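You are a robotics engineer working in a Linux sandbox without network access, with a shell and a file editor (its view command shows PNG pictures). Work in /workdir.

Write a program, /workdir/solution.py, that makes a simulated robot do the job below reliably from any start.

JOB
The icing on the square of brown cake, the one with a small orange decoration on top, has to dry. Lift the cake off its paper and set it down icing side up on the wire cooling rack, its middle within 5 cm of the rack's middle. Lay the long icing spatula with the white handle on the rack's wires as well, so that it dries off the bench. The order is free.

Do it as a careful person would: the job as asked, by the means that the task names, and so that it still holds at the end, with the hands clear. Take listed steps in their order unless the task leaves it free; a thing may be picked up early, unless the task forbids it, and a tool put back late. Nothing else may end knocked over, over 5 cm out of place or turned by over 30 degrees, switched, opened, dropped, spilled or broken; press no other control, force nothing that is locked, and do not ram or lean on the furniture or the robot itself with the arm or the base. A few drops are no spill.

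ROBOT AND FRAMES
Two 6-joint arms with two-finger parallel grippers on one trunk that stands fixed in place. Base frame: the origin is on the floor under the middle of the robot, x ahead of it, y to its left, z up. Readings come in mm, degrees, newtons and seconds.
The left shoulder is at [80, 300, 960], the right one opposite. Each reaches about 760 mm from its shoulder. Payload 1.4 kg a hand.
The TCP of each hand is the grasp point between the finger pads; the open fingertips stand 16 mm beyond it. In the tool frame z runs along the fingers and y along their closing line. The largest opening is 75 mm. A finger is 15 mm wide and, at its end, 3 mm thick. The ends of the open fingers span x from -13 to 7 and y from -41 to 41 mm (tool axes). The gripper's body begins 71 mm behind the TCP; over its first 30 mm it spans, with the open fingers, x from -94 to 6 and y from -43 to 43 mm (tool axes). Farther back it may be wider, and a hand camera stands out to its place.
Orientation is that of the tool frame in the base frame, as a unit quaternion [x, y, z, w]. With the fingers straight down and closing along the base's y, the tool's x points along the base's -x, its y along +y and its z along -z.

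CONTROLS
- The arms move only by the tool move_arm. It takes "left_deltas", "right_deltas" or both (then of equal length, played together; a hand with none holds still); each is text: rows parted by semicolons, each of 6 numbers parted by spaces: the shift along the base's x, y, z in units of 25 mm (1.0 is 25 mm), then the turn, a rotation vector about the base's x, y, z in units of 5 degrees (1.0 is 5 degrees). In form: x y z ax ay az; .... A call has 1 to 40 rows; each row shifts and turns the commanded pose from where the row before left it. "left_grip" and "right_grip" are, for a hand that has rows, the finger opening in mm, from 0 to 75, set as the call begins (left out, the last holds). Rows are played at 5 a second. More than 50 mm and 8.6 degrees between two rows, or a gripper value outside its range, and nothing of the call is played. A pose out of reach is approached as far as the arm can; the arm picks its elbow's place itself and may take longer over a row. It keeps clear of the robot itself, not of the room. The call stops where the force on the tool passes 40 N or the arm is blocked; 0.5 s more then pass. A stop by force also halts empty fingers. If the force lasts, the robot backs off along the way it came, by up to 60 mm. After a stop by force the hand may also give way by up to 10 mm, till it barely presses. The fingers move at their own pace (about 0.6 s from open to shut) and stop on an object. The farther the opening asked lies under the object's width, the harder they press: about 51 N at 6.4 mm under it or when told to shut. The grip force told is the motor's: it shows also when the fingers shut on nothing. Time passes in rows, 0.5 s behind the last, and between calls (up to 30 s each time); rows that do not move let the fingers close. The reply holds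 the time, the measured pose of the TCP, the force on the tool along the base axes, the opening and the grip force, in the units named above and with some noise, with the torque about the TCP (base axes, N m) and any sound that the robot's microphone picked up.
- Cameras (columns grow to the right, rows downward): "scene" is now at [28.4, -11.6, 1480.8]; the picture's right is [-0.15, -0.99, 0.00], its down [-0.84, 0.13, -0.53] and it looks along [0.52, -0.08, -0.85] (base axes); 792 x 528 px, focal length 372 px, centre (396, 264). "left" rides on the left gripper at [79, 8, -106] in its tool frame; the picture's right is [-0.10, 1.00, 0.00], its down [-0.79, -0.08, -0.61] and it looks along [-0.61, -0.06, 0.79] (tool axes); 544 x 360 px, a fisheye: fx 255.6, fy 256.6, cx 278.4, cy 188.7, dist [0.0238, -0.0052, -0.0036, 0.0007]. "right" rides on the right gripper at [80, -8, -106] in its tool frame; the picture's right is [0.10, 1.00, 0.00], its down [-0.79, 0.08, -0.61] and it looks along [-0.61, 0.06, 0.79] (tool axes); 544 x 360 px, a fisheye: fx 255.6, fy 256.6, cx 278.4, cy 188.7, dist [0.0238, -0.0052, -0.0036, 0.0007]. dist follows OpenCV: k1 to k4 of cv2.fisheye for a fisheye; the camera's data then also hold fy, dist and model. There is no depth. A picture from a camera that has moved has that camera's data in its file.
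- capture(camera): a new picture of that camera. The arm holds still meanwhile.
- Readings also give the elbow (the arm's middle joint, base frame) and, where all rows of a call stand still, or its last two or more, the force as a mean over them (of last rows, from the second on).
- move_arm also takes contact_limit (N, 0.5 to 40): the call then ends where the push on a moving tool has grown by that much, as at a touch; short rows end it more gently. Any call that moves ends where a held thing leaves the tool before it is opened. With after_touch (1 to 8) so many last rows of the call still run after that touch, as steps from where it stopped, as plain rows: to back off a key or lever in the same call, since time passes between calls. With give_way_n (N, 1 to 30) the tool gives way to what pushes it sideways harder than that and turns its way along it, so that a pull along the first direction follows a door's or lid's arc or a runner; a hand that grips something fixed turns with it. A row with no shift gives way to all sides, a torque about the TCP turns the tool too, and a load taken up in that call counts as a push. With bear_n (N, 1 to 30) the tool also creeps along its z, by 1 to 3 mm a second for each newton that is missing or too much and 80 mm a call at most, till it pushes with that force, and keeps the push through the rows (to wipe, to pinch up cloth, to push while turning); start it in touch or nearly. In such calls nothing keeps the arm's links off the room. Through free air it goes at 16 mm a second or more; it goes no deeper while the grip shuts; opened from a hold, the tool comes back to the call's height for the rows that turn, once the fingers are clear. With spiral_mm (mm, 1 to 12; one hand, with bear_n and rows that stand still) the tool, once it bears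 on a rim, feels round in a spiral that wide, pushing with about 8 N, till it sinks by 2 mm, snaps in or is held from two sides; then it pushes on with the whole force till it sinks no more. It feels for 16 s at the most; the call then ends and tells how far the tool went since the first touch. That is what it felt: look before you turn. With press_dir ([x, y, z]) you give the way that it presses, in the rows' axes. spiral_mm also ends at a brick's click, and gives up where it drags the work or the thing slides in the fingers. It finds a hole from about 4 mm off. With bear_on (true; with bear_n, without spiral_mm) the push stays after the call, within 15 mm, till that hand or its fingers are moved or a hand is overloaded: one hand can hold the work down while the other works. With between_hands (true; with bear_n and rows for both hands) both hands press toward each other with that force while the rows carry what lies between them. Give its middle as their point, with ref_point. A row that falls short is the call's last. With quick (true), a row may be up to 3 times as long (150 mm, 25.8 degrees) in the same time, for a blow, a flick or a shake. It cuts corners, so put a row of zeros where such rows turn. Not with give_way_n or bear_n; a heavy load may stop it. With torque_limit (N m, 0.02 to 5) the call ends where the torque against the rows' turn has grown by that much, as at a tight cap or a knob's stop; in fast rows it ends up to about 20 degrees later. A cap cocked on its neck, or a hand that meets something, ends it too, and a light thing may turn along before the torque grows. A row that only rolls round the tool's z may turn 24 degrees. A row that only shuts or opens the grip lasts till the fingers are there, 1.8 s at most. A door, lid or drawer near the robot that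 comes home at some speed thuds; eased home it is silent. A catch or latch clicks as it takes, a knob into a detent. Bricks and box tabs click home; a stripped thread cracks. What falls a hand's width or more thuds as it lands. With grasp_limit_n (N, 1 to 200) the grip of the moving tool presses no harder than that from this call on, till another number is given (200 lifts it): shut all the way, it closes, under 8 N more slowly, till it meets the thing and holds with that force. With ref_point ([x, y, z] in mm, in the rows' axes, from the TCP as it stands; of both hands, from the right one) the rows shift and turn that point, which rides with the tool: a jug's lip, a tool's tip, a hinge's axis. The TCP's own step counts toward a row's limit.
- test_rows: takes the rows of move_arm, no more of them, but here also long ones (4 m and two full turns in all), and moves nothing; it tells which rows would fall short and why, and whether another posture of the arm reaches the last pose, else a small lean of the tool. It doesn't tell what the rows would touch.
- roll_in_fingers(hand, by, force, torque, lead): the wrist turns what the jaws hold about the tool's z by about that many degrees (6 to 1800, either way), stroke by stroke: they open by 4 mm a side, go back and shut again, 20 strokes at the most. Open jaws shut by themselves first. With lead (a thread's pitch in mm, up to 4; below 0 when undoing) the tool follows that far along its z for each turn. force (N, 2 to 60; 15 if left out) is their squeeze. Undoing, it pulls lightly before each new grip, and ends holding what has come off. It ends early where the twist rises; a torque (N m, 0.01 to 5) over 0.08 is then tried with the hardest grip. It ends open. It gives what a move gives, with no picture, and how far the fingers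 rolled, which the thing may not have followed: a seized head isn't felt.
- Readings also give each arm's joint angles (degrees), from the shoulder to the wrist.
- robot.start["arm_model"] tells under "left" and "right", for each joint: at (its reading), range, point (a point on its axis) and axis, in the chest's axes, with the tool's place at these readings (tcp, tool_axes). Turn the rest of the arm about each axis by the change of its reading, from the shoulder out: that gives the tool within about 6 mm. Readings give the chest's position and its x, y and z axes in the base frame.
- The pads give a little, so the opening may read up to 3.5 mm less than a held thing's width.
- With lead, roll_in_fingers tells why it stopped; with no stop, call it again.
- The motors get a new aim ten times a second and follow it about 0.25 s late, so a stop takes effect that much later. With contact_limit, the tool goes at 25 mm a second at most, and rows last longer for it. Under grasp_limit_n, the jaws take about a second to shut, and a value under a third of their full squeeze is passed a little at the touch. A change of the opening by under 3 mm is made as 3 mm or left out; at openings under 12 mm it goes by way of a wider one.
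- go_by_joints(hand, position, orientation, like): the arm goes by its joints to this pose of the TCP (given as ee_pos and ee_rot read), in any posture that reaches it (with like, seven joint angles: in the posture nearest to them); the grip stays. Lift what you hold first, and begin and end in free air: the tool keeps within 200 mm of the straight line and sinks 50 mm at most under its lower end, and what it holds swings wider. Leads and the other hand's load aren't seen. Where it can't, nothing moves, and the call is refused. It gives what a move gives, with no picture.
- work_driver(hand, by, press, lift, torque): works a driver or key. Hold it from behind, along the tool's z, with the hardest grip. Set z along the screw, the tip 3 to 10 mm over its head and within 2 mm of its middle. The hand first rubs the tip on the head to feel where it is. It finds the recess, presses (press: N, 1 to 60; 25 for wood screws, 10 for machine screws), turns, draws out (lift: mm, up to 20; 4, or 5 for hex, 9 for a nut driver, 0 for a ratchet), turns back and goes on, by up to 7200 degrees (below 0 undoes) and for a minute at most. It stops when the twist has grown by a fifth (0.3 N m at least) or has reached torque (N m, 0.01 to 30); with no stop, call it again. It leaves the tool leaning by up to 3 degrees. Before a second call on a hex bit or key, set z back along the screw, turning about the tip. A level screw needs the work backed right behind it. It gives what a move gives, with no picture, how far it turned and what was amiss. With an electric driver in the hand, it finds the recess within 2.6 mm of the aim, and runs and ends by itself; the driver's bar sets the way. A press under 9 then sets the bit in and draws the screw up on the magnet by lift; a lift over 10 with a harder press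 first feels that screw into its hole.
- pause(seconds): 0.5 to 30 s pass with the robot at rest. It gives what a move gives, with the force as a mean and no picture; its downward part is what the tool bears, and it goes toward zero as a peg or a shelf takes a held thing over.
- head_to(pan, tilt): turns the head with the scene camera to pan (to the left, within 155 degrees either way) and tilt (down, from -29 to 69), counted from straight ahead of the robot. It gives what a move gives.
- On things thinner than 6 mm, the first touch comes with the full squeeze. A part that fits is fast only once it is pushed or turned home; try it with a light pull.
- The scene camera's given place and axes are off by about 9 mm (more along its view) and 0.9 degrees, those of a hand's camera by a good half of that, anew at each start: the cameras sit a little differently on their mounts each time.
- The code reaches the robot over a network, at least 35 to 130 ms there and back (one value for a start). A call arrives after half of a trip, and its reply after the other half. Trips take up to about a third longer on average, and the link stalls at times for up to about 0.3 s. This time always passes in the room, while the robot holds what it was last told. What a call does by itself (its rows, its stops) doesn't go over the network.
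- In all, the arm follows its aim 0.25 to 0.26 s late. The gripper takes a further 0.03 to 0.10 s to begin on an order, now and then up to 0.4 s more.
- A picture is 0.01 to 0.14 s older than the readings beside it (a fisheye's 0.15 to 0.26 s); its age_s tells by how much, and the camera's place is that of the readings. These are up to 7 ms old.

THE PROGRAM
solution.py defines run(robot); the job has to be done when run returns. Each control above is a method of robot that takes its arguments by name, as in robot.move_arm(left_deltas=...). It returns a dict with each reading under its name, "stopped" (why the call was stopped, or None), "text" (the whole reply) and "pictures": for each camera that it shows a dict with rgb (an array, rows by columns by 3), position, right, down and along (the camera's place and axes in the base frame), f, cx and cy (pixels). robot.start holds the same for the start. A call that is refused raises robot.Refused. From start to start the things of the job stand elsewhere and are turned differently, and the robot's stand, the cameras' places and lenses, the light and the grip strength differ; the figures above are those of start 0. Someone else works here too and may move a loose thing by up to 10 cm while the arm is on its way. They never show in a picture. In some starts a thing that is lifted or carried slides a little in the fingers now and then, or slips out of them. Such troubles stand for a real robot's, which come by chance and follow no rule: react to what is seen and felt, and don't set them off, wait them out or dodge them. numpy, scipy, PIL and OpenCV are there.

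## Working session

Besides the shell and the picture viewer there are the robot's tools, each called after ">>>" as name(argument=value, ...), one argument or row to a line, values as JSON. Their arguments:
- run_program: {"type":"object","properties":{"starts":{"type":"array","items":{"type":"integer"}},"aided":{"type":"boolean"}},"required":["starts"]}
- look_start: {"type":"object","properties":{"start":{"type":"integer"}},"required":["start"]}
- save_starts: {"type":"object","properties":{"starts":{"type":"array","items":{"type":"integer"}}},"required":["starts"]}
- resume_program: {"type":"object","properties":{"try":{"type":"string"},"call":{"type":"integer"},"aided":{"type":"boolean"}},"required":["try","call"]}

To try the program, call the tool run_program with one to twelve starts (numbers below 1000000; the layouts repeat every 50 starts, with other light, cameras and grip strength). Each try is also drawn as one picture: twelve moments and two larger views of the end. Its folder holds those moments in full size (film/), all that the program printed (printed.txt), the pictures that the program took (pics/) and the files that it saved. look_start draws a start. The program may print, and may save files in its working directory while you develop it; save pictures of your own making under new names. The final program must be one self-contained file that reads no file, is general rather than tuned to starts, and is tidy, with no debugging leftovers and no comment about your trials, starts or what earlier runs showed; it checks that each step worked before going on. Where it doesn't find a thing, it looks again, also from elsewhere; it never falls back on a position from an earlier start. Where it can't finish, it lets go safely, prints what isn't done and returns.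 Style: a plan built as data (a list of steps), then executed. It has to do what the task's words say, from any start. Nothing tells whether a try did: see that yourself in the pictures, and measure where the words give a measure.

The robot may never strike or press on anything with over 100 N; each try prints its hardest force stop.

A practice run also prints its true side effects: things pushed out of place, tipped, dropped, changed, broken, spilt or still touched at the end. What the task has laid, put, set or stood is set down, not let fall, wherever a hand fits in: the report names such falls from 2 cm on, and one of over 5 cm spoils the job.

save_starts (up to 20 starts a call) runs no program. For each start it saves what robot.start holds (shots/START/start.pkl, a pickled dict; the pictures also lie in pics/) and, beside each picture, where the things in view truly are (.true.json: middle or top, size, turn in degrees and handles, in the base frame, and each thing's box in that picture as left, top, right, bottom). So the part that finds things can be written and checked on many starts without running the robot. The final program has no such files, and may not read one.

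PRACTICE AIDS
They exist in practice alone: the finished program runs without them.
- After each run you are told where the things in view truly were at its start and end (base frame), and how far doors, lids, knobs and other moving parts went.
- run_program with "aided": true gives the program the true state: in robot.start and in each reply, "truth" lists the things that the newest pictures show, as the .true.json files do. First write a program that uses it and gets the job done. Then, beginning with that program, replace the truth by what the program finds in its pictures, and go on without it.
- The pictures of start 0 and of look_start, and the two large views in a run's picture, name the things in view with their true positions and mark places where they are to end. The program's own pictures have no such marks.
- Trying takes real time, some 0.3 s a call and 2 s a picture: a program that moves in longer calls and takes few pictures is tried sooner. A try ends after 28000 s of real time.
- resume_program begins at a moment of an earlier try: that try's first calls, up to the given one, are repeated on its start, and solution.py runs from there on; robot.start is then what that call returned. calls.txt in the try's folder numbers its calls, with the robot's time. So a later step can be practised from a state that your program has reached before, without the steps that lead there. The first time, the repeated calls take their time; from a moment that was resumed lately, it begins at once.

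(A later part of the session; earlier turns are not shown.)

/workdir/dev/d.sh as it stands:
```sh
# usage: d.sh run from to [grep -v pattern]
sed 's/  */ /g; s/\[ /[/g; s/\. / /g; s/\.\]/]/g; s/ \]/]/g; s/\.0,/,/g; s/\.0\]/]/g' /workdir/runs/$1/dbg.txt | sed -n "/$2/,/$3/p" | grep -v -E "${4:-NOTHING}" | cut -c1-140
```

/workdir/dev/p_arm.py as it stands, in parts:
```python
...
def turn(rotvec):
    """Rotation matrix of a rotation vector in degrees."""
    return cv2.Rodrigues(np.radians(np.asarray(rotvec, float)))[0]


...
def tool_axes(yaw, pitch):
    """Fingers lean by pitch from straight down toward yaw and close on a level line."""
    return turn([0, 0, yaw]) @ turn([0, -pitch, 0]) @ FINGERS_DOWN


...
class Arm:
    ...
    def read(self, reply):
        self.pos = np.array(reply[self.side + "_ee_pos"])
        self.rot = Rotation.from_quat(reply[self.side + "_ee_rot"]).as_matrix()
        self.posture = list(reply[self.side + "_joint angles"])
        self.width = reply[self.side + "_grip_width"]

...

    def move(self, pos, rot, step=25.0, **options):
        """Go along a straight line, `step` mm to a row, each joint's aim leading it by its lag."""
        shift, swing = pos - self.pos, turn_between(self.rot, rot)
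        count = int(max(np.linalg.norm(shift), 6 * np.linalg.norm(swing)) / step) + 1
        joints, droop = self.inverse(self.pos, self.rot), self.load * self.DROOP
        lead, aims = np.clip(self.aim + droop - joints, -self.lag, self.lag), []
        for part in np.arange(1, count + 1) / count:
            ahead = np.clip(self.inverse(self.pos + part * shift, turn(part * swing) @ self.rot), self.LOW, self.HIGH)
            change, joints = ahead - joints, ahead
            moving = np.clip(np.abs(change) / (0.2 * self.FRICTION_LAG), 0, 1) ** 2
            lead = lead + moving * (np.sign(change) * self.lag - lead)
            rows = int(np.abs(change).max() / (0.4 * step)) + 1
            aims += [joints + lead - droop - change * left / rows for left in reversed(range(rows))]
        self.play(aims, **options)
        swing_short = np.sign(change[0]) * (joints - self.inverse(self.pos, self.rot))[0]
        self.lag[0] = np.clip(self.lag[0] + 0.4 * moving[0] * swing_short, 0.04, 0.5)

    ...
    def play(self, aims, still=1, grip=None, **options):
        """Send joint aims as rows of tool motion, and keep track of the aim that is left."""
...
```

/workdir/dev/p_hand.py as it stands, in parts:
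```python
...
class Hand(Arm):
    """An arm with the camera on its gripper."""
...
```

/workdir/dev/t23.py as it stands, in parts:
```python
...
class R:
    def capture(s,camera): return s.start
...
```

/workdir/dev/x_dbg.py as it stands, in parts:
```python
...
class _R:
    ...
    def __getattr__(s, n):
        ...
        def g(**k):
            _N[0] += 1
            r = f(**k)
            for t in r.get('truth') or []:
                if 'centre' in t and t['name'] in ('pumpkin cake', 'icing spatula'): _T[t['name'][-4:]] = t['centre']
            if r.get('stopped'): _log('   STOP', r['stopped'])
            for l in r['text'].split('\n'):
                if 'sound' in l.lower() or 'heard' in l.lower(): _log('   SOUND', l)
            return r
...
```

View /workdir/runs/017_start17/film.png

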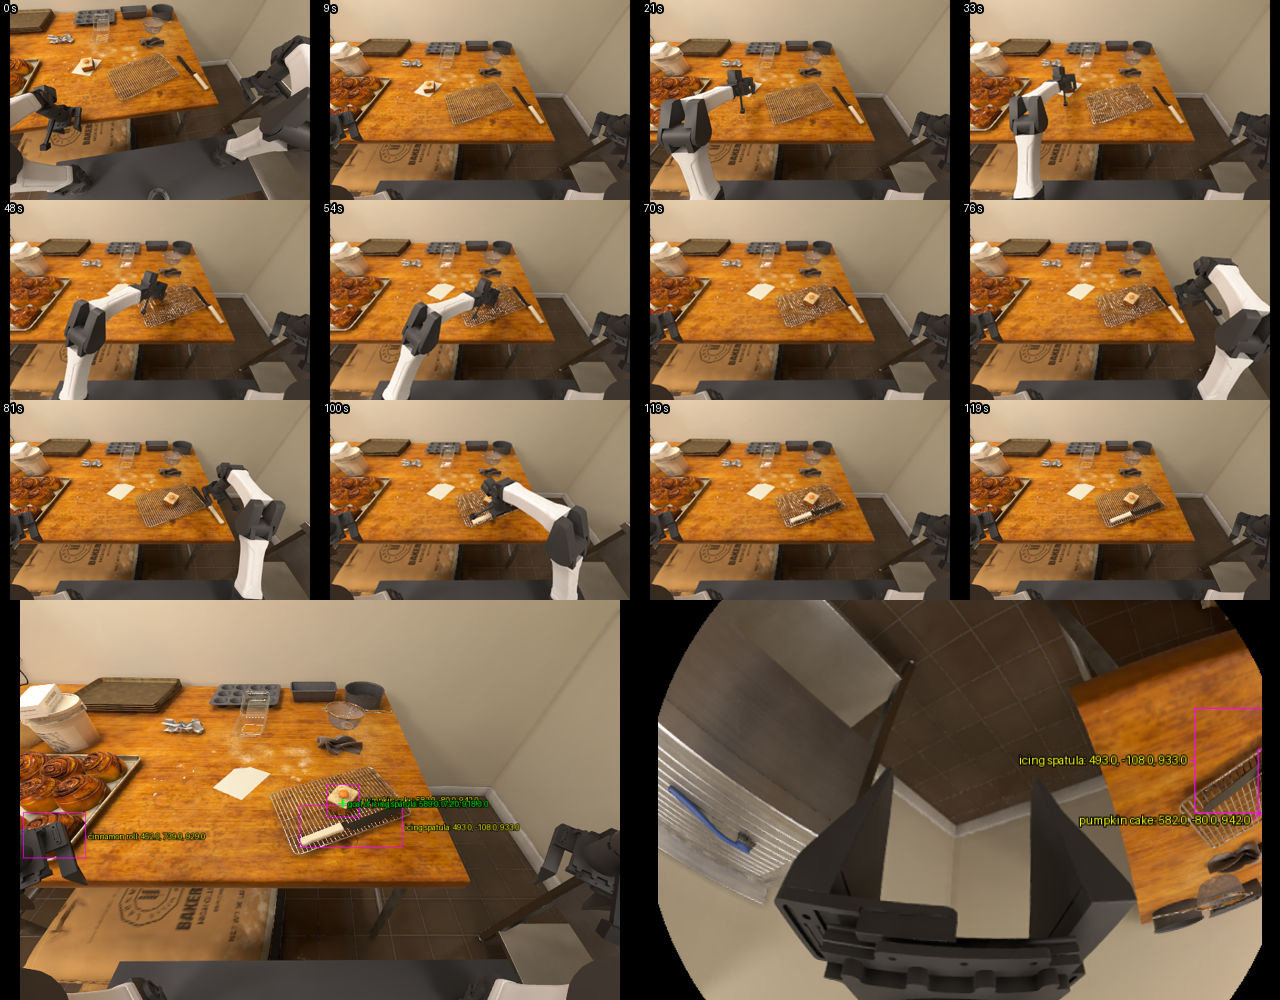

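```bash
cd /workdir; cat dev/mont.py; ls runs/017_start17/pics; cat runs/017_start17/calls.txt | cut -c1-160 | sed -n 20,34p; python3 - <<'E'
from PIL import Image
ims=[Image.open(f'runs/017_start17/film/{n}.png') for n in ('02_21s','03_33s','04_48s','05_54s')]
print(ims[0].size)
W=Image.new('RGB',(1400,1100))
for i,im in enumerate(ims):
    W.paste(im.crop((200,150,550,425)).resize((700,550),Image.LANCZOS),((i%2)*700,(i//2)*550))
W.save('dev/v.png')
E
```

```text
import sys,glob
from PIL import Image, ImageDraw
def mont(files,out='dev/v.png',cols=3,size=(544,360)):
    rows=(len(files)+cols-1)//cols
    W=Image.new('RGB',(size[0]*cols,size[1]*rows))
    for i,f in enumerate(files):
        a=Image.open(f).convert('RGB')
        if 'left' in f or 'right' in f: a=a.rotate(180)
        a=a.resize(size,Image.LANCZOS); ImageDraw.Draw(a).text((3,3),f.replace('runs/','').replace('/pics',''),fill=(0,255,0))
        W.paste(a,(size[0]*(i%cols),size[1]*(i//cols)))
    W.save(out)
if __name__=='__main__': mont(sys.argv[1:],size=(450,300))
000_left.json
000_left.png
000_right.json
000_right.png
000_scene.json
000_scene.png
008_scene.json
008_scene.png
012_left.json
012_left.png
013_scene.json
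013_scene.png
015_left.json
015_left.png
017_left.json
017_left.png
018_scene.json
018_scene.png
020_left.json
020_left.png
023_left.json
023_left.png
026_left.json
026_left.png
035_scene.json
035_scene.png
052_scene.json
052_scene.png
056_right.json
056_right.png
057_scene.json
057_scene.png
059_right.json
059_right.png
061_right.json
061_right.png
062_scene.json
062_scene.png
064_right.json
064_right.png
086_scene.json
086_scene.png
20 27.1 s capture
21 32.8 s move_arm
22 32.9 s capture
23 34.9 s move_arm
24 36.2 s move_arm
25 37.0 s move_arm
26 39.8 s move_arm
27 41.8 s move_arm
28 48.1 s move_arm
29 48.2 s capture
30 50.4 s move_arm
31 53.0 s move_arm
32 54.2 s move_arm
33 55.6 s move_arm
34 57.1 s move_arm
(640, 400)
```

View /workdir/dev/v.png

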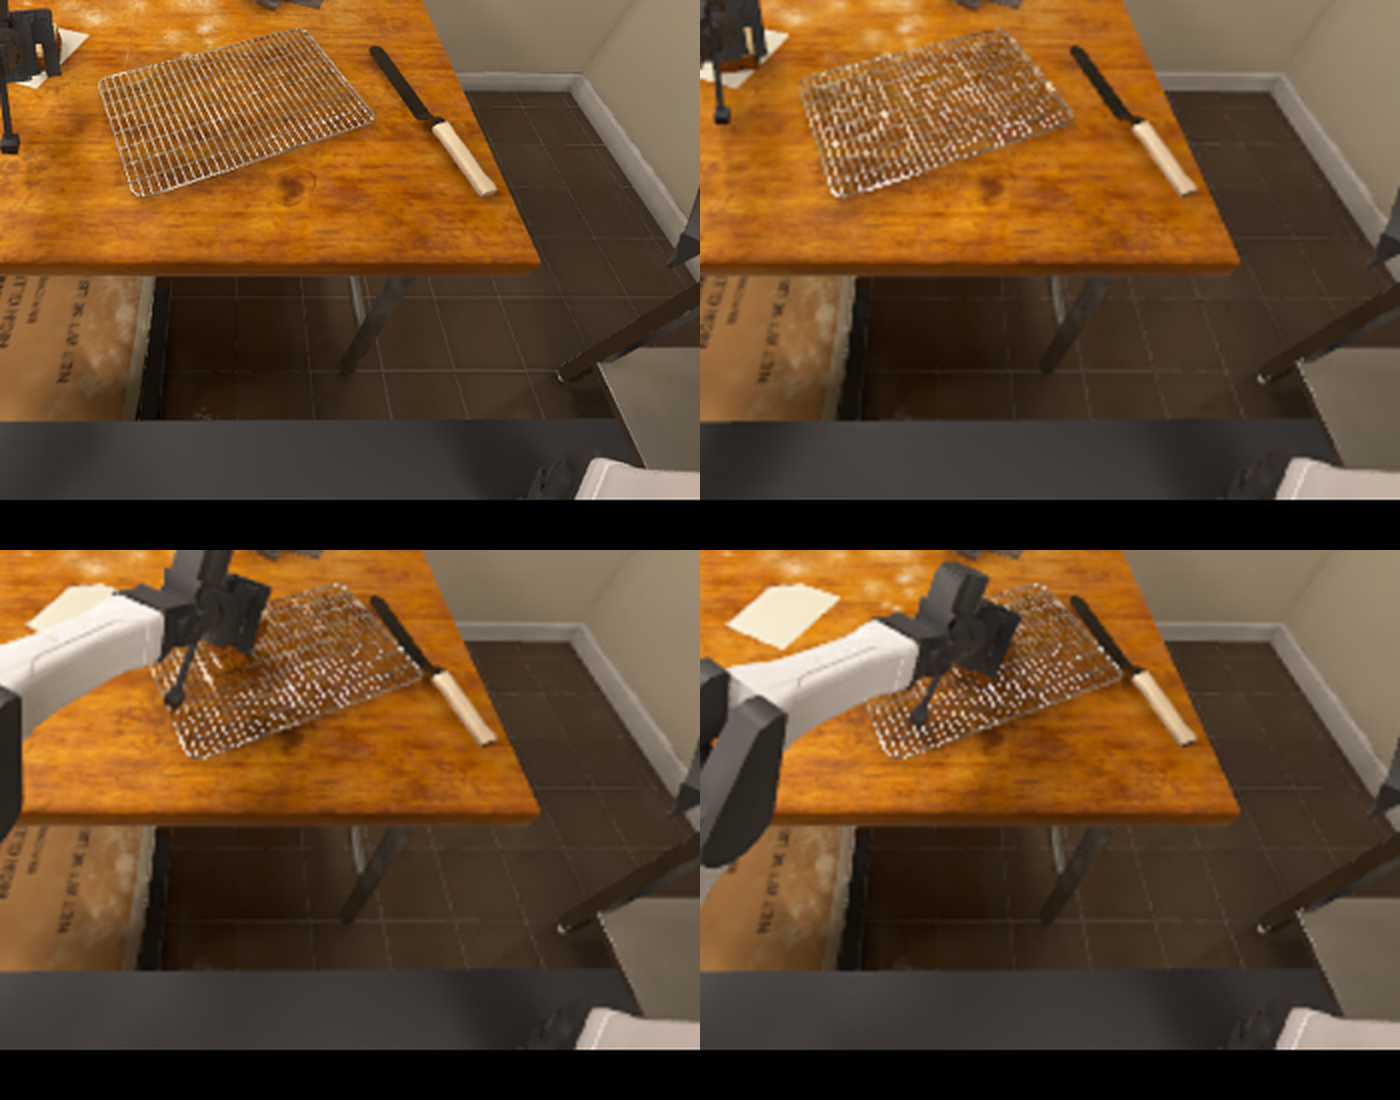

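```bash
cd /workdir; cat dev/build.sh; cat > dev/x_rack.py <<'E'


np.set_printoptions(precision=1, suppress=True, linewidth=200)
def run(robot):
    h = Hand(robot, "left"); h.load = 1.5
    def show(tag):
        r = robot.capture(camera="scene")
        print(tag, h.pos, h.posture[3], r["left_force"], [(t['name'][-4:], t.get('centre') or t.get('top'), t.get('size')) for t in r['truth'] if 'rack' in t['name'] or 'cake' in t['name']])
    show('start')
    p0, r0 = h.pos.copy(), h.rot.copy()
    p1 = np.array([594.7, 7.3, 958.5])
    for k in range(1, 9):
        part = k / 8
        h.move(p0 + part * (p1 - p0), turn([0, 0, -39 * part]) @ r0, 14)
        show(k)
E
sh dev/build.sh dev/x_rack.py
```

```text
cd /workdir; cat dev/head.py dev/p_arm.py dev/p_cam.py dev/p_scene.py dev/p_hand.py dev/p_task.py $@ > solution.py; python3 -m py_compile solution.py; wc -l solution.py
1115 solution.py
```

>>> resume_program(
  try="017_start17",
  call=27,
  aided=true,
)

```text
start 17: the program crashed; ended at 42 s after 1 calls; force stops 0; side effects: cake square is still touched; picture: runs/018_start17/film.png
truly, at the start (base frame, mm): pumpkin cake middle [723.0, 353.0, 925.0]; cooling rack top [605.0, 2.0, 918.0], turned -68.0 degrees; icing spatula middle [586.0, -312.0, 915.0], turned 18.0 degrees; flour sack middle [405.0, 540.0, 553.0], turned -90.0 degrees; cinnamon roll middle [452.0, 739.0, 929.0]; paper square middle [732.0, 371.0, 901.0], its own corners [[684.0, 458.0, 900.0], [640.0, 339.0, 900.0], [787.0, 278.0, 900.0], [790.0, 418.0, 905.0]], 100% lying open
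truly, at the end (base frame, mm): pumpkin cake middle [709.0, 354.0, 971.0]; cooling rack top [605.0, 2.0, 918.0], turned -68.0 degrees; icing spatula middle [586.0, -312.0, 915.0], turned 18.0 degrees; paper square middle [730.0, 371.0, 901.0], its own corners [[682.0, 459.0, 900.0], [637.0, 340.0, 900.0], [784.0, 278.0, 900.0], [788.0, 417.0, 905.0]], 100% lying open; clear cake box middle [1050.0, 300.0, 918.0], turned -90.0 degrees; cooling rack middle [605.0, 2.0, 909.0], turned -68.0 degrees; cinnamon roll middle [743.0, 760.0, 933.0]; cinnamon roll middle [615.0, 754.0, 931.0]; crumpled paper towel middle [1045.0, 603.0, 919.0], its own corners [[1074.0, 679.0, 936.0], [1053.0, 693.0, 901.0], [1042.0, 522.0, 902.0], [1053.0, 525.0, 957.0]], 23% lying open
Traceback (most recent call last):
  File "solution.py", line 1109, in run
    show('start')
    ~~~~^^^^^^^^^
  File "solution.py", line 1108, in show
    print(tag, h.pos, h.posture[3], r["left_force"], [(t['name'][-4:], t.get('centre') or t.get('top'), t.get('size')) for t in r['truth'] if 'rack' in t['name'] or 'cake' in t['name']])
                                    ~^^^^^^^^^^^^^^
KeyError: 'left_force'
```

```bash
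cd /workdir; cat > dev/x_rack.py <<'E'


np.set_printoptions(precision=1, suppress=True, linewidth=200)
def run(robot):
    h = Hand(robot, "left"); h.load = 1.5
    g = Hand(robot, "right")
    g.move(np.array([450., -230, 990]), tool_axes(60, 40), 30)
    def show(tag):
        robot.capture(camera="right")
        r = robot.capture(camera="scene")
        print(tag, h.pos, h.posture[3], [(t['name'][-4:], t.get('centre') or t.get('top')) for t in r['truth'] if 'rack' in t['name'] or 'n cake' in t['name']])
    show('start')
    p0, r0 = h.pos.copy(), h.rot.copy()
    p1 = np.array([594.7, 7.3, 958.5])
    for k in range(1, 9):
        part = k / 8
        h.move(p0 + part * (p1 - p0), turn([0, 0, -39 * part]) @ r0, 14)
        show(k)
E
sh dev/build.sh dev/x_rack.py
```

```text
1118 solution.py
```

>>> resume_program(
  try="017_start17",
  call=27,
  aided=true,
)

```text
start 17: the program ran to its end; ended at 61 s after 27 calls; force stops 0; side effects: cake square is still touched; picture: runs/019_start17/film.png
truly, at the start (base frame, mm): pumpkin cake middle [723.0, 353.0, 925.0]; cooling rack top [605.0, 2.0, 918.0], turned -68.0 degrees; icing spatula middle [586.0, -312.0, 915.0], turned 18.0 degrees; flour sack middle [405.0, 540.0, 553.0], turned -90.0 degrees; cinnamon roll middle [452.0, 739.0, 929.0]; paper square middle [732.0, 371.0, 901.0], its own corners [[684.0, 458.0, 900.0], [640.0, 339.0, 900.0], [787.0, 278.0, 900.0], [790.0, 418.0, 905.0]], 100% lying open
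truly, at the end (base frame, mm): pumpkin cake middle [601.0, -4.0, 994.0]; cooling rack top [605.0, 2.0, 918.0], turned -68.0 degrees; icing spatula middle [586.0, -312.0, 915.0], turned 18.0 degrees; cooling rack middle [605.0, 2.0, 909.0], turned -68.0 degrees; crumpled rag middle [934.0, -88.0, 916.0], its own corners [[977.0, 3.0, 901.0], [901.0, -85.0, 901.0], [876.0, -176.0, 901.0], [1030.0, -118.0, 902.0]], 38% lying open; paper square middle [730.0, 371.0, 901.0], its own corners [[682.0, 459.0, 900.0], [637.0, 340.0, 900.0], [784.0, 278.0, 900.0], [788.0, 417.0, 905.0]], 100% lying open
start [713.5 351.4 960.2] 27.8 [('cake', [709.0, 354.0, 972.0]), ('rack', [605.0, 2.0, 918.0]), ('rack', [605.0, 2.0, 909.0])]
1 [703.4 310.6 993.4] 47.3 [('cake', [684.0, 314.0, 956.0]), ('rack', [605.0, 2.0, 918.0]), ('rack', [605.0, 2.0, 909.0])]
2 [682.1 265.2 962.1] 57.3 [('cake', [688.0, 266.0, 978.0]), ('rack', [605.0, 2.0, 918.0]), ('rack', [605.0, 2.0, 909.0])]
3 [673.7 221.7 974. ] 60.7 [('cake', [680.0, 221.0, 990.0]), ('rack', [605.0, 2.0, 918.0]), ('rack', [605.0, 2.0, 909.0])]
4 [658.3 179.1 976. ] 64.8 [('cake', [664.0, 176.0, 992.0]), ('rack', [605.0, 2.0, 918.0]), ('rack', [605.0, 2.0, 909.0])]
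5 [640.8 135.1 971.8] 67.3 [('cake', [647.0, 130.0, 988.0]), ('rack', [605.0, 2.0, 918.0]), ('rack', [605.0, 2.0, 909.0])]
6 [627.5  92.6 974.4] 67.1 [('cake', [633.0, 85.0, 990.0]), ('rack', [605.0, 2.0, 918.0]), ('rack', [605.0, 2.0, 909.0])]
7 [611.8  49.4 979.3] 66.3 [('cake', [616.0, 40.0, 995.0]), ('rack', [605.0, 2.0, 918.0]), ('rack', [605.0, 2.0, 909.0])]
8 [597.8   7.3 978.9] 63.9 [('cake', [601.0, -4.0, 994.0]), ('rack', [605.0, 2.0, 918.0]), ('rack', [605.0, 2.0, 909.0])]
```

```bash
cd /workdir; cat > dev/x_rack.py <<'E'


np.set_printoptions(precision=1, suppress=True, linewidth=200)
def run(robot):
    h = Hand(robot, "left"); h.load = 1.5
    h.aim = h.aim - 1.5 * h.DROOP
    def show(tag, n):
        print(tag, h.pos, h.posture)
        for _ in range(n):
            r = robot.capture(camera="left")
            print('  ', r.get('time'), np.array(r['pictures']['left']['position']), [t.get('centre') for t in r['truth'] if 'n cake' in t['name']])
    show('start', 8)
    p0, r0 = h.pos.copy(), h.rot.copy()
    p1 = np.array([594.7, 7.3, 958.5])
    for k in range(1, 2):
        part = k / 8
        h.move(p0 + part * (p1 - p0), turn([0, 0, -39 * part]) @ r0, 14)
        show(k, 20)
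E
sh dev/build.sh dev/x_rack.py
```

```text
1118 solution.py
```

>>> resume_program(
  try="017_start17",
  call=27,
  aided=true,
)

```text
start 17: the program ran to its end; ended at 46 s after 29 calls; force stops 0; side effects: cake square is still touched; picture: runs/020_start17/film.png
truly, at the start (base frame, mm): pumpkin cake middle [723.0, 353.0, 925.0]; cooling rack top [605.0, 2.0, 918.0], turned -68.0 degrees; icing spatula middle [586.0, -312.0, 915.0], turned 18.0 degrees; flour sack middle [405.0, 540.0, 553.0], turned -90.0 degrees; cinnamon roll middle [452.0, 739.0, 929.0]; paper square middle [732.0, 371.0, 901.0], its own corners [[684.0, 458.0, 900.0], [640.0, 339.0, 900.0], [787.0, 278.0, 900.0], [790.0, 418.0, 905.0]], 100% lying open
truly, at the end (base frame, mm): pumpkin cake middle [702.0, 313.0, 990.0]; cooling rack top [605.0, 2.0, 918.0], turned -68.0 degrees; icing spatula middle [586.0, -312.0, 915.0], turned 18.0 degrees; paper square middle [730.0, 371.0, 901.0], its own corners [[682.0, 459.0, 900.0], [637.0, 340.0, 900.0], [784.0, 278.0, 900.0], [788.0, 417.0, 905.0]], 100% lying open; icing crumb middle [760.0, 464.0, 901.0], turned 20.0 degrees; icing crumb middle [723.0, 484.0, 901.0], turned 10.0 degrees; icing crumb middle [705.0, 558.0, 901.0], turned -90.0 degrees; icing crumb middle [671.0, 572.0, 901.0], turned 0.0 degrees; icing crumb middle [716.0, 587.0, 901.0], turned -90.0 degrees; cooling rack middle [605.0, 2.0, 909.0], turned -68.0 degrees; clear cake box middle [1050.0, 300.0, 918.0], turned -90.0 degrees
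start [713.5 351.4 960.2] [-3.3, 61.9, 0.0, 27.8, 39.6, 95.8, 3.8]
   None [580.7 336.4 965.3] [[709.0, 354.0, 971.0]]
   None [580.9 336.1 965.3] [[709.0, 354.0, 971.0]]
   None [580.9 336.3 965.4] [[709.0, 354.0, 971.0]]
   None [580.9 336.4 965.6] [[709.0, 354.0, 971.0]]
   None [580.9 336.4 965.6] [[709.0, 354.0, 971.0]]
   None [580.9 336.4 965.7] [[709.0, 354.0, 971.0]]
   None [580.9 336.4 965.7] [[709.0, 354.0, 971.0]]
   None [580.9 336.4 965.7] [[709.0, 354.0, 971.0]]
1 [698.  309.3 971.7] [0.2, 49.9, 0.0, 48.8, 28.4, 94.6, 3.0]
   None [563.  305.2 971.3] [[679.0, 313.0, 938.0]]
   None [562.8 305.1 971.3] [[681.0, 313.0, 941.0]]
   None [563.  305.1 971.8] [[683.0, 313.0, 945.0]]
   None [562.9 305.  972.4] [[684.0, 313.0, 948.0]]
   None [562.9 305.  972.5] [[686.0, 313.0, 952.0]]
   None [562.9 305.  972.5] [[688.0, 313.0, 955.0]]
   None [562.8 305.  972.4] [[689.0, 313.0, 958.0]]
   None [562.8 305.  972.3] [[690.0, 313.0, 960.0]]
   None [562.7 305.  972.2] [[691.0, 313.0, 964.0]]
   None [562.7 305.  972.2] [[693.0, 313.0, 967.0]]
   None [562.8 305.  972.3] [[694.0, 313.0, 970.0]]
   None [562.8 305.  972.3] [[696.0, 313.0, 973.0]]
   None [562.8 305.  972.3] [[697.0, 313.0, 976.0]]
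   None [562.8 305.  972.2] [[698.0, 313.0, 979.0]]
   None [562.8 305.  972.2] [[700.0, 313.0, 983.0]]
   None [562.8 305.  972.3] [[701.0, 313.0, 986.0]]
   None [563.9 305.1 973.7] [[702.0, 313.0, 989.0]]
   None [564.5 305.  974.3] [[702.0, 313.0, 990.0]]
   None [564.5 305.  974.3] [[702.0, 313.0, 990.0]]
   None [564.5 305.  974.3] [[702.0, 313.0, 990.0]]
```

```bash
cd /workdir; cat > dev/x_rack.py <<'E'


np.set_printoptions(precision=0, suppress=True, linewidth=200)
def run(robot):
    last = {}
    class R:
        start = robot.start
        def move_arm(s, **k):
            last['r'] = robot.move_arm(**k); return last['r']
    h = Hand(R(), "left")
    robot.capture(camera="left")
    def dev(r):
        c = [t.get('centre') for t in r['truth'] if 'n cake' in t['name']]
        d = np.array(c[0]) - r['left_ee_pos']
        return f"({d[0]:.0f},{d[2]:.0f}|{r['left_ee_pos'][2]:.0f})"
    j0 = h.aim.copy(); j0[1] -= 10; j0[3] += 10
    h.play([h.aim + (j0 - h.aim) * k / 10 for k in range(1, 11)])
    def go(el, rate):
        d = el - j0[2]
        j = j0 + d * np.array([0, -.5, 1, -.5, 0, 0])
        n = max(1, round(abs(j[2] - h.aim[2]) / rate * 5))
        t0 = last['r']['time']
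        h.play([h.aim + (j - h.aim) * k / n for k in range(1, n + 1)], still=0)
        out = f"{el} @{rate} {last['r']['time'] - t0 - n / 5:.1f} el{h.posture[3]:.0f} " + dev(last['r'])
        for _ in range(4):
            last['r'] = robot.pause(seconds=0.5); out += dev(last['r'])
        print(out)
    for rate in (28, 14, 7, 4):
        for el in (40, 55, 75, 55, 40, 28):
            go(el, rate)
E
sh dev/build.sh dev/x_rack.py
```

```text
1130 solution.py
```

>>> resume_program(
  try="017_start17",
  call=27,
  aided=true,
)

```text
start 17: the program ran to its end; ended at 208 s after 122 calls; force stops 0; side effects: cake square is still touched; picture: runs/021_start17/film.png
truly, at the start (base frame, mm): pumpkin cake middle [723.0, 353.0, 925.0]; cooling rack top [605.0, 2.0, 918.0], turned -68.0 degrees; icing spatula middle [586.0, -312.0, 915.0], turned 18.0 degrees; flour sack middle [405.0, 540.0, 553.0], turned -90.0 degrees; cinnamon roll middle [452.0, 739.0, 929.0]; paper square middle [732.0, 371.0, 901.0], its own corners [[684.0, 458.0, 900.0], [640.0, 339.0, 900.0], [787.0, 278.0, 900.0], [790.0, 418.0, 905.0]], 100% lying open
truly, at the end (base frame, mm): pumpkin cake middle [671.0, 354.0, 1054.0]; cooling rack top [605.0, 2.0, 918.0], turned -68.0 degrees; icing spatula middle [586.0, -312.0, 915.0], turned 18.0 degrees; paper square middle [730.0, 371.0, 901.0], its own corners [[682.0, 459.0, 900.0], [637.0, 340.0, 900.0], [784.0, 278.0, 900.0], [788.0, 417.0, 905.0]], 100% lying open; icing crumb middle [723.0, 484.0, 901.0], turned 10.0 degrees; icing crumb middle [636.0, 551.0, 901.0], turned -10.0 degrees; icing crumb middle [705.0, 558.0, 901.0], turned -90.0 degrees; icing crumb middle [671.0, 572.0, 901.0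], turned 0.0 degrees; icing crumb middle [716.0, 587.0, 901.0], turned -90.0 degrees; cooling rack middle [605.0, 2.0, 909.0], turned -68.0 degrees; clear cake box middle [1050.0, 300.0, 918.0], turned -90.0 degrees; cinnamon roll middle [615.0, 754.0, 931.0]; cinnamon roll middle [743.0, 760.0, 933.0]
40 @28 0.6 el39 (-14,-22|1047)(-5,-16|1051)(3,15|1054)(3,15|1054)(3,15|1054)
55 @28 0.5 el55 (5,9|1023)(7,14|1020)(7,14|1020)(7,14|1020)(7,14|1020)
75 @28 0.5 el74 (7,15|1014)(7,16|1013)(7,16|1013)(7,16|1013)(7,16|1013)
55 @28 0.6 el55 (6,16|1041)(6,16|1041)(6,16|1041)(6,16|1041)(6,16|1041)
40 @28 0.6 el38 (6,23|1054)(5,15|1056)(5,14|1056)(5,14|1056)(4,15|1055)
28 @28 0.6 el24 (9,41|1044)(4,36|1040)(-3,8|1038)(-3,8|1038)(-3,8|1038)
40 @14 0.6 el39 (-12,-31|1050)(0,1|1053)(3,15|1056)(3,15|1056)(3,15|1056)
55 @14 0.6 el53 (7,15|1032)(7,15|1032)(7,15|1032)(7,15|1032)(7,15|1032)
75 @14 0.5 el74 (7,15|1014)(7,15|1014)(7,15|1014)(6,16|1014)(6,16|1014)
55 @14 0.6 el54 (5,16|1042)(6,16|1043)(6,16|1043)(6,16|1043)(6,16|1043)
40 @14 0.6 el38 (4,15|1055)(4,14|1055)(4,14|1055)(4,15|1054)(4,15|1054)
28 @14 0.6 el24 (8,55|1044)(1,22|1037)(-2,8|1034)(-3,8|1034)(-3,8|1034)
40 @7 0.5 el39 (-4,-13|1044)(4,14|1042)(4,14|1042)(4,14|1042)(4,14|1043)
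55 @7 0.6 el53 (6,14|1031)(6,15|1030)(6,15|1030)(6,15|1030)(7,15|1030)
75 @7 0.6 el74 (7,16|1014)(7,16|1013)(7,16|1013)(7,16|1013)(7,16|1013)
55 @7 0.5 el55 (5,16|1042)(6,16|1042)(6,16|1042)(6,16|1042)(6,16|1042)
40 @7 0.6 el39 (4,15|1051)(4,15|1051)(4,15|1051)(4,15|1051)(4,15|1051)
28 @7 0.6 el23 (5,47|1034)(-4,7|1039)(-4,7|1039)(-4,7|1039)(-4,7|1039)
40 @4 0.6 el39 (4,14|1042)(4,14|1042)(4,13|1043)(4,14|1043)(4,14|1043)
55 @4 0.5 el54 (7,14|1031)(7,15|1030)(7,15|1030)(7,15|1030)(7,15|1030)
75 @4 0.6 el74 (7,15|1013)(7,15|1013)(7,15|1013)(7,15|1013)(7,15|1013)
55 @4 0.6 el54 (6,16|1042)(6,16|1043)(6,16|1043)(6,16|1043)(6,16|1043)
40 @4 0.5 el39 (4,15|1051)(4,14|1052)(4,14|1052)(4,14|1052)(4,14|1052)
28 @4 0.6 el23 (-0,19|1046)(-3,8|1046)(-3,9|1045)(-3,9|1045)(-3,9|1045)
```

```bash
cd /workdir; python3 - <<'E'
p='dev/p_arm.py'; s=open(p).read()
old=s[s.index("            change, joints = ahead - joints, ahead\n"):s.index("        self.play(aims, **options)\n        swing_short")]
new='''            change, rows = ahead - joints, None
            moving = np.clip(np.abs(change) / (0.2 * self.FRICTION_LAG), 0, 1) ** 2
            lead = lead + moving * (np.sign(change) * self.lag - lead)
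            while rows != 1:
                rows = int(np.max(np.abs(ahead - joints) / self.pace(joints, step))) + 1
                joints = joints + (ahead - joints) / rows
                aims.append(joints + lead - droop)
'''
s=s.replace(old,new)
s=s.replace('''    def move(self, pos, rot, step=25.0, **options):''','''    def pace(self, joints, step):
        """Degrees that each joint may turn in a row.

        If a nearly straight elbow turns fast, the hand strays from its readings by centimetres.
        """
        pace = np.full(6, 0.4 * step)
        pace[2] = min(pace[2], (joints[2] - self.STRAIGHT_ELBOW) ** 2 / 700)
        return pace

    def move(self, pos, rot, step=25.0, **options):''')
open(p,'w').write(s)
p='dev/x_dbg.py'; s=open(p).read()
s=s.replace("in ('pumpkin cake', 'icing spatula')","in ('pumpkin cake', 'icing spatula', 'cooling rack')")
open(p,'w').write(s)
E
sh dev/build.sh dev/x_dbg.py; sh dev/d.sh 017_start23 ^LET_GO ^ZZZ ' mv ' | cut -c1-150 | head -80
```

```text
1160 solution.py
LET_GO call 44 {'cake': [554, 21, 942], 'tula': [504, -208, 915]}
 grip (np.float64(75.0),) 75.0
SURVEY call 48 {'cake': [555, 20, 942], 'tula': [504, -208, 915]}
 rack [546 24 918] 0 s0.56
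 cake [572.1 17 918] 151 s1.06
 spat [524.5 -217.5 900] 14 s0.96
CHOOSE_HAND call 52 {'cake': [555, 20, 942], 'tula': [504, -208, 915]}
 way right Grip(at=array([-54 , 0 , 22.5]), yaw=0, pitch=35, back=0.0) ['[548.4 -96.9 918] 354 s1.00', '[551.5 -67.1 918] 354 s1.00']
MEASURE call 52 
 look 55 0.98 [501.5 -215.3 890.2 -0 -0 15.2 0.5 0.5 0.6] rel [-118.1 -5.2 142.3] [504, -208, 915]
 spat [524.5 -217.5 900] 14 s0.96
 look 58 0.93 [499.9 -208.3 892.6 0 -0.1 16.8 -1.2 0.6 0.2] rel [-64.5 -6.2 87.8] [504, -208, 915]
 look 60 0.87 [501.5 -208.1 892.4 0 -0.1 16.8 -1.1 0.7 0] rel [-55.9 -0.4 66.2] [504, -208, 915]
 learn [524.5 -217.5 900] [501.5 -208.1 900] [-1.2 4.4 -0.4 0.8 0.2 -0.2]
 rack [530 29.5 918] 0 s0.60
 cake [555.5 19.4 918] 149 s1.07
 spat [501.5 -211 900] 15 s0.84
CHOOSE_WAY call 61 {'cake': [555, 20, 942], 'tula': [504, -208, 915]}
 way right Grip(at=array([-54 , 0 , 22.5]), yaw=0, pitch=35, back=0.0) ['[532.4 -91.4 918] 354 s1.00', '[535.5 -61.6 918] 354 s1.00']
REACH_ROUND call 61 
 look 63 0.95 [502.6 -207.8 892 0 -0.1 16.8 -1 0.8 -0.3] rel [-54.9 1.9 45.6] [504, -208, 915]
TAKE call 64 {'cake': [555, 20, 942], 'tula': [504, -208, 915]}
 grip (0,) 27.3
LIFT call 66 {'cake': [555, 20, 942], 'tula': [504, -207, 915]}
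 STOP stopped in row 11 (right hand): the held thing left the tool; the commanded pose is now the measured one
FAILED
GIVE_UP call 67 {'cake': [555, 20, 942], 'tula': [509, -240, 915]}
 grip (np.float64(45.0),) 45.3
SURVEY call 72 {'cake': [555, 20, 942], 'tula': [509, -240, 915]}
 rack [530 29.5 918] 0 s0.60
 cake [555.5 19.4 918] 150 s1.08
 spat [512.5 -240 900] -4 s0.96
CHOOSE_HAND call 76 {'cake': [555, 20, 942], 'tula': [509, -240, 915]}
 way right Grip(at=array([-54 , 0 , 22.5]), yaw=0, pitch=35, back=0.0) ['[532.4 -91.4 918] 354 s1.00', '[535.5 -61.6 918] 354 s1.00']
MEASURE call 76 
 look 79 1.00 [504.2 -245.7 891.6 -0 -0 -2.8 -0.3 0.9 0.7] rel [-133 9.7 141.7] [509, -240, 915]
 look 79 1.00 [534.7 -247.9 896.1 -0 0 -2.8 -0.1 -3.9 0.6] rel [-163.7 10.4 136.9] [509, -240, 915]
 spat [506 -240 900] -3 s0.75
 look 82 1.00 [505.7 -242.2 892.6 -0 -0.1 -1.9 -1.1 1 0.2] rel [-64.6 -1.6 90.3] [509, -240, 915]
 look 82 0.95 [535.1 -243 894 0 0.1 -1.9 -1.2 -4.2 0.1] rel [-94.4 -1.7 88.6] [509, -240, 915]
 look 84 0.98 [506.5 -240.4 892.7 0 -0.1 -1.8 -1.3 1.1 0.4] rel [-55 -1.8 66] [509, -240, 915]
 look 84 0.88 [536.3 -241.3 894.2 0 0.1 -1.9 -1.4 -4.4 0.4] rel [-85.2 -1.9 64.2] [509, -240, 915]
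 learn [506 -240 900] [506.5 -240.4 900] [-1.2 4.3 -0.4 0.8 0.2 -0.2]
 rack [531.5 29.5 918] 0 s0.60
 cake [555.5 19.4 918] 149 s1.08
 spat [514 -240 900] -4 s0.78
CHOOSE_WAY call 85 {'cake': [555, 20, 942], 'tula': [509, -240, 915]}
 way right Grip(at=array([-54 , 0 , 22.5]), yaw=0, pitch=35, back=0.0) ['[533.9 -91.4 918] 354 s1.00', '[537 -61.6 918] 354 s1.00']
REACH_ROUND call 85 
 look 87 0.96 [507.5 -239.8 892.7 0 -0.1 -1.8 -1.2 1.3 0.3] rel [-55.9 -0.6 45.9] [509, -240, 915]
TAKE call 88 {'cake': [555, 20, 942], 'tula': [509, -240, 915]}
 grip (0,) 27.3
LIFT call 90 {'cake': [555, 20, 942], 'tula': [510, -242, 915]}
CARRY call 91 {'cake': [555, 20, 942], 'tula': [510, -240, 964]}
 STOP stopped in row 5 (right hand): the held thing left the tool; the commanded pose is now the measured one
FAILED
GIVE_UP call 92 {'cake': [555, 20, 942], 'tula': [514, -214, 915]}
 grip (np.float64(45.0),) 45.3
SURVEY call 97 {'cake': [555, 20, 942], 'tula': [514, -214, 915]}
 rack [531.5 28 918] 0 s0.60
 cake [555.5 19.4 918] 150 s1.07
 spat [518 -214.5 900] -5 s0.97
CHOOSE_HAND call 101 {'cake': [555, 20, 942], 'tula': [514, -214, 915]}
 way right Grip(at=array([-54 , 0 , 22.5]), yaw=0, pitch=35, back=0.0) ['[533.9 -92.9 918] 354 s1.00', '[537 -63.1 918] 354 s1.00']
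MEASURE call 101 
 look 104 0.99 [510 -217.9 892.1 -0 -0 -4 -0.3 0.9 0.6] rel [-132.2 6.1 138.7] [514, -214, 915]
 look 104 0.98 [538.5 -221.5 897.8 0 0 -4 0.2 -3.9 0.2] rel [-161.2 7.7 132.9] [514, -214, 915]
 spat [503.5 -216 900] -6 s0.80
 look 107 0.99 [510.7 -217.2 893.2 -0 -0.1 -4 -0.6 1.1 0.5] rel [-64.6 -0.7 89.8] [514, -214, 915]
 look 107 0.94 [539.2 -219.3 894.8 0 0.1 -3.8 -0.3 -4.2 0] rel [-93.5 -0.1 87.9] [514, -214, 915]
 look 109 0.91 [511.3 -216.7 893 -0 -0.1 -4 -0.7 1.2 0.5] rel [-55 -0.9 65.9] [514, -214, 915]
 look 109 0.89 [540.6 -218.8 894.7 0 0.1 -3.8 -0.4 -4.5 0.1] rel [-84.7 -0.6 63.9] [514, -214, 915]
 learn [503.5 -216 900] [511.3 -216.7 900] [-1.3 3.8 -0.4 0.7 0.2 -0.2]
 rack [534 29.5 918] 0 s0.60
 cake [557.9 19.4 918] 150 s1.07
 spat [519.5 -212 900] -4 s0.75
CHOOSE_WAY call 110 {'cake': [555, 20, 942], 'tula': [514, -214, 915]}
 way right Grip(at=array([-54 , 0 , 22.5]), yaw=0, pitch=35, back=0.0) ['[536.4 -91.4 918] 354 s1.00', '[539.5 -61.6 918] 354 s1.00']
REACH_ROUND call 110 
 look 112 0.96 [512 -214.2 893.1 0 -0.1 -4.1 -0.7 1.3 0.8] rel [-55.3 -1.8 44.9] [514, -214, 915]
```

>>> run_program(
  starts=[8,17,0,5,6,24,25,26,27,28,29,30],
  aided=true,
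)

```text
start 8: the program ran to its end; ended at 169 s after 91 calls; force stops 0; side effects: none; picture: runs/022_start8/film.png
truly, at the start (base frame, mm): pumpkin cake middle [773.0, 403.0, 925.0]; cooling rack top [621.0, 49.0, 918.0], turned 110.0 degrees; icing spatula middle [552.0, -288.0, 915.0], turned -20.0 degrees; cooling rack middle [621.0, 49.0, 909.0], turned 110.0 degrees
truly, at the end (base frame, mm): pumpkin cake middle [618.0, 35.0, 942.0]; icing spatula middle [686.0, -18.0, 933.0], turned 51.0 degrees; cinnamon roll middle [502.0, 789.0, 929.0]
done: the cake stands icing side up on the middle of the rack
done: the spatula lies on the rack's wires

start 17: the program ran to its end; ended at 152 s after 82 calls; force stops 0; side effects: none; picture: runs/022_start17/film.png
truly, at the start (base frame, mm): pumpkin cake middle [723.0, 353.0, 925.0]; cooling rack top [605.0, 2.0, 918.0], turned -68.0 degrees; icing spatula middle [586.0, -312.0, 915.0], turned 18.0 degrees; flour sack middle [405.0, 540.0, 553.0], turned -90.0 degrees; cinnamon roll middle [452.0, 739.0, 929.0]; paper square middle [732.0, 371.0, 901.0], its own corners [[684.0, 458.0, 900.0], [640.0, 339.0, 900.0], [787.0, 278.0, 900.0], [790.0, 418.0, 905.0]], 100% lying open
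truly, at the end (base frame, mm): pumpkin cake middle [602.0, -4.0, 942.0]; icing spatula middle [657.0, -60.0, 933.0], turned 56.0 degrees; cinnamon roll middle [452.0, 739.0, 929.0]
done: the cake stands icing side up on the middle of the rack
done: the spatula lies on the rack's wires

start 0: the program ran to its end; ended at 169 s after 89 calls; force stops 0; side effects: none; picture: runs/022_start0/film.png
truly, at the start (base frame, mm): pumpkin cake middle [773.0, 303.0, 925.0]; cooling rack top [545.0, -27.0, 918.0], turned 136.0 degrees; icing spatula middle [658.0, -335.0, 915.0], turned -10.0 degrees; cooling rack middle [545.0, -27.0, 909.0], turned 136.0 degrees; flour sack middle [455.0, 490.0, 553.0], turned -90.0 degrees; cinnamon roll middle [502.0, 689.0, 929.0]
truly, at the end (base frame, mm): pumpkin cake middle [556.0, -36.0, 942.0]; cooling rack top [545.0, -27.0, 918.0], turned 136.0 degrees; icing spatula middle [489.0, -104.0, 933.0], turned -41.0 degrees; cinnamon roll middle [502.0, 689.0, 929.0]
done: the cake stands icing side up on the middle of the rack
done: the spatula lies on the rack's wires

start 5: the program ran to its end; ended at 144 s after 76 calls; force stops 0; side effects: none; picture: runs/022_start5/film.png
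truly, at the start (base frame, mm): pumpkin cake middle [723.0, 353.0, 925.0]; cooling rack top [614.0, 43.0, 918.0], turned 0.0 degrees; icing spatula middle [576.0, -240.0, 915.0], turned 22.0 degrees; cooling rack middle [614.0, 43.0, 909.0], turned 0.0 degrees
truly, at the end (base frame, mm): pumpkin cake middle [622.0, 46.0, 942.0]; icing spatula middle [612.0, -42.0, 933.0], turned -2.0 degrees; cinnamon roll middle [452.0, 739.0, 929.0]; icing crumb middle [636.0, 551.0, 901.0], turned -10.0 degrees
done: the cake stands icing side up on the middle of the rack
done: the spatula lies on the rack's wires

start 6: the program ran to its end; ended at 146 s after 75 calls; force stops 0; side effects: none; picture: runs/022_start6/film.png
truly, at the start (base frame, mm): pumpkin cake middle [773.0, 353.0, 925.0]; cooling rack top [666.0, -46.0, 918.0], turned 118.0 degrees; icing spatula middle [570.0, -346.0, 915.0], turned -1.0 degrees; flour sack middle [455.0, 540.0, 553.0], turned -90.0 degrees; cooling rack middle [666.0, -46.0, 909.0], turned 118.0 degrees
truly, at the end (base frame, mm): pumpkin cake middle [675.0, -63.0, 942.0]; cooling rack top [666.0, -46.0, 918.0], turned 118.0 degrees; icing spatula middle [663.0, -171.0, 933.0], turned -45.0 degrees; cinnamon roll middle [502.0, 739.0, 929.0]
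done: the cake stands icing side up on the middle of the rack
done: the spatula lies on the rack's wires

start 24: the program ran to its end; ended at 154 s after 85 calls; force stops 0; side effects: none; picture: runs/022_start24/film.png
truly, at the start (base frame, mm): pumpkin cake middle [773.0, 303.0, 925.0]; cooling rack top [562.0, -51.0, 918.0], turned -100.0 degrees; icing spatula middle [657.0, -295.0, 915.0], turned -2.0 degrees; cooling rack middle [562.0, -51.0, 909.0], turned -100.0 degrees; flour sack middle [455.0, 490.0, 553.0], turned -90.0 degrees; icing crumb middle [686.0, 501.0, 901.0], turned -10.0 degrees; cinnamon roll middle [502.0, 689.0, 929.0]
truly, at the end (base frame, mm): pumpkin cake middle [564.0, -47.0, 942.0]; cooling rack top [562.0, -51.0, 918.0], turned -100.0 degrees; icing spatula middle [648.0, -76.0, 933.0], turned 64.0 degrees; cinnamon roll middle [502.0, 689.0, 929.0]
done: the cake stands icing side up on the middle of the rack
done: the spatula lies on the rack's wires

start 25: the program ran to its end; ended at 176 s after 89 calls; force stops 0; side effects: none; picture: runs/022_start25/film.png
truly, at the start (base frame, mm): pumpkin cake middle [773.0, 253.0, 925.0]; cooling rack top [613.0, -83.0, 918.0], turned 133.0 degrees; icing spatula middle [657.0, -370.0, 915.0], turned -2.0 degrees; cooling rack middle [613.0, -83.0, 909.0], turned 133.0 degrees; flour sack middle [455.0, 440.0, 553.0], turned -90.0 degrees; cinnamon roll middle [502.0, 639.0, 929.0]; icing crumb middle [686.0, 451.0, 901.0], turned -10.0 degrees
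truly, at the end (base frame, mm): pumpkin cake middle [618.0, -100.0, 942.0]; cooling rack top [613.0, -83.0, 918.0], turned 133.0 degrees; icing spatula middle [552.0, -142.0, 933.0], turned -48.0 degrees; cinnamon roll middle [502.0, 639.0, 929.0]; cinnamon roll middle [505.0, 783.0, 929.0]
done: the cake stands icing side up on the middle of the rack
done: the spatula lies on the rack's wires

start 26: the program ran to its end; ended at 126 s after 71 calls; force stops 0; side effects: none; picture: runs/022_start26/film.png
truly, at the start (base frame, mm): pumpkin cake middle [723.0, 353.0, 925.0]; cooling rack top [542.0, 57.0, 918.0], turned -27.0 degrees; icing spatula middle [456.0, -288.0, 915.0], turned -23.0 degrees; cooling rack middle [542.0, 57.0, 909.0], turned -27.0 degrees
truly, at the end (base frame, mm): pumpkin cake middle [550.0, 57.0, 942.0]; icing spatula middle [514.0, -35.0, 933.0], turned -27.0 degrees; cinnamon roll middle [452.0, 739.0, 929.0]
done: the cake stands icing side up on the middle of the rack
done: the spatula lies on the rack's wires

start 27: the program ran to its end; ended at 161 s after 84 calls; force stops 0; side effects: none; picture: runs/022_start27/film.png
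truly, at the start (base frame, mm): pumpkin cake middle [773.0, 303.0, 925.0]; cooling rack top [619.0, -11.0, 918.0], turned 94.0 degrees; icing spatula middle [408.0, -333.0, 915.0], turned -100.0 degrees; flour sack middle [455.0, 490.0, 553.0], turned -90.0 degrees; cooling rack middle [619.0, -11.0, 909.0], turned 94.0 degrees; cinnamon roll middle [502.0, 689.0, 929.0]
truly, at the end (base frame, mm): pumpkin cake middle [614.0, -8.0, 942.0]; cooling rack top [619.0, -11.0, 918.0], turned 94.0 degrees; icing spatula middle [515.0, -29.0, 933.0], turned -86.0 degrees; cinnamon roll middle [502.0, 689.0, 929.0]
done: the cake stands icing side up on the middle of the rack
done: the spatula lies on the rack's wires

start 28: the program ran to its end; ended at 155 s after 83 calls; force stops 0; side effects: none; picture: runs/022_start28/film.png
truly, at the start (base frame, mm): pumpkin cake middle [773.0, 303.0, 925.0]; cooling rack top [610.0, -16.0, 918.0], turned 132.0 degrees; icing spatula middle [592.0, -348.0, 915.0], turned -14.0 degrees; flour sack middle [455.0, 490.0, 553.0], turned -90.0 degrees; cooling rack middle [610.0, -16.0, 909.0], turned 132.0 degrees; icing crumb middle [686.0, 501.0, 901.0], turned -10.0 degrees; cinnamon roll middle [502.0, 689.0, 929.0]
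truly, at the end (base frame, mm): pumpkin cake middle [614.0, -17.0, 942.0]; cooling rack top [610.0, -16.0, 918.0], turned 132.0 degrees; icing spatula middle [563.0, -111.0, 933.0], turned -40.0 degrees; cinnamon roll middle [502.0, 689.0, 929.0]
done: the cake stands icing side up on the middle of the rack
done: the spatula lies on the rack's wires

start 29: the program ran to its end; ended at 297 s after 181 calls; force stops 0; side effects: none; picture: runs/022_start29/film.png
truly, at the start (base frame, mm): pumpkin cake middle [723.0, 353.0, 925.0]; cooling rack top [650.0, 34.0, 918.0], turned -86.0 degrees; icing spatula middle [610.0, -274.0, 915.0], turned 25.0 degrees; paper square middle [732.0, 371.0, 901.0], its own corners [[684.0, 458.0, 900.0], [640.0, 339.0, 900.0], [787.0, 278.0, 900.0], [790.0, 418.0, 905.0]], 100% lying open
truly, at the end (base frame, mm): pumpkin cake middle [661.0, 46.0, 942.0]; cooling rack top [650.0, 34.0, 918.0], turned -86.0 degrees; icing spatula middle [610.0, -274.0, 915.0], turned 25.0 degrees; cinnamon roll middle [452.0, 739.0, 929.0]; icing crumb middle [636.0, 551.0, 901.0], turned -10.0 degrees
reach_round: the hand's camera does not show the spatula where it was
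reach_round: the hand's camera does not show the spatula where it was
reach_round: the hand's camera does not show the spatula where it was
reach_round: the hand's camera does not show the spatula where it was
reach_round: the hand's camera does not show the spatula where it was
reach_round: the hand's camera does not show the spatula where it was
reach_round: the hand's camera does not show the spatula where it was
done: the cake stands icing side up on the middle of the rack
NOT done: the spatula lies on the rack's wires

start 30: the program ran to its end; ended at 126 s after 69 calls; force stops 0; side effects: none; picture: runs/022_start30/film.png
truly, at the start (base frame, mm): pumpkin cake middle [723.0, 353.0, 925.0]; cooling rack top [561.0, 11.0, 918.0], turned -85.0 degrees; icing spatula middle [530.0, -268.0, 915.0], turned -11.0 degrees; cooling rack middle [561.0, 11.0, 909.0], turned -85.0 degrees
truly, at the end (base frame, mm): pumpkin cake middle [557.0, 6.0, 942.0]; cooling rack top [561.0, 11.0, 918.0], turned -85.0 degrees; icing spatula middle [624.0, -65.0, 933.0], turned 43.0 degrees; cinnamon roll middle [452.0, 739.0, 929.0]
done: the cake stands icing side up on the middle of the rack
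done: the spatula lies on the rack's wires
```

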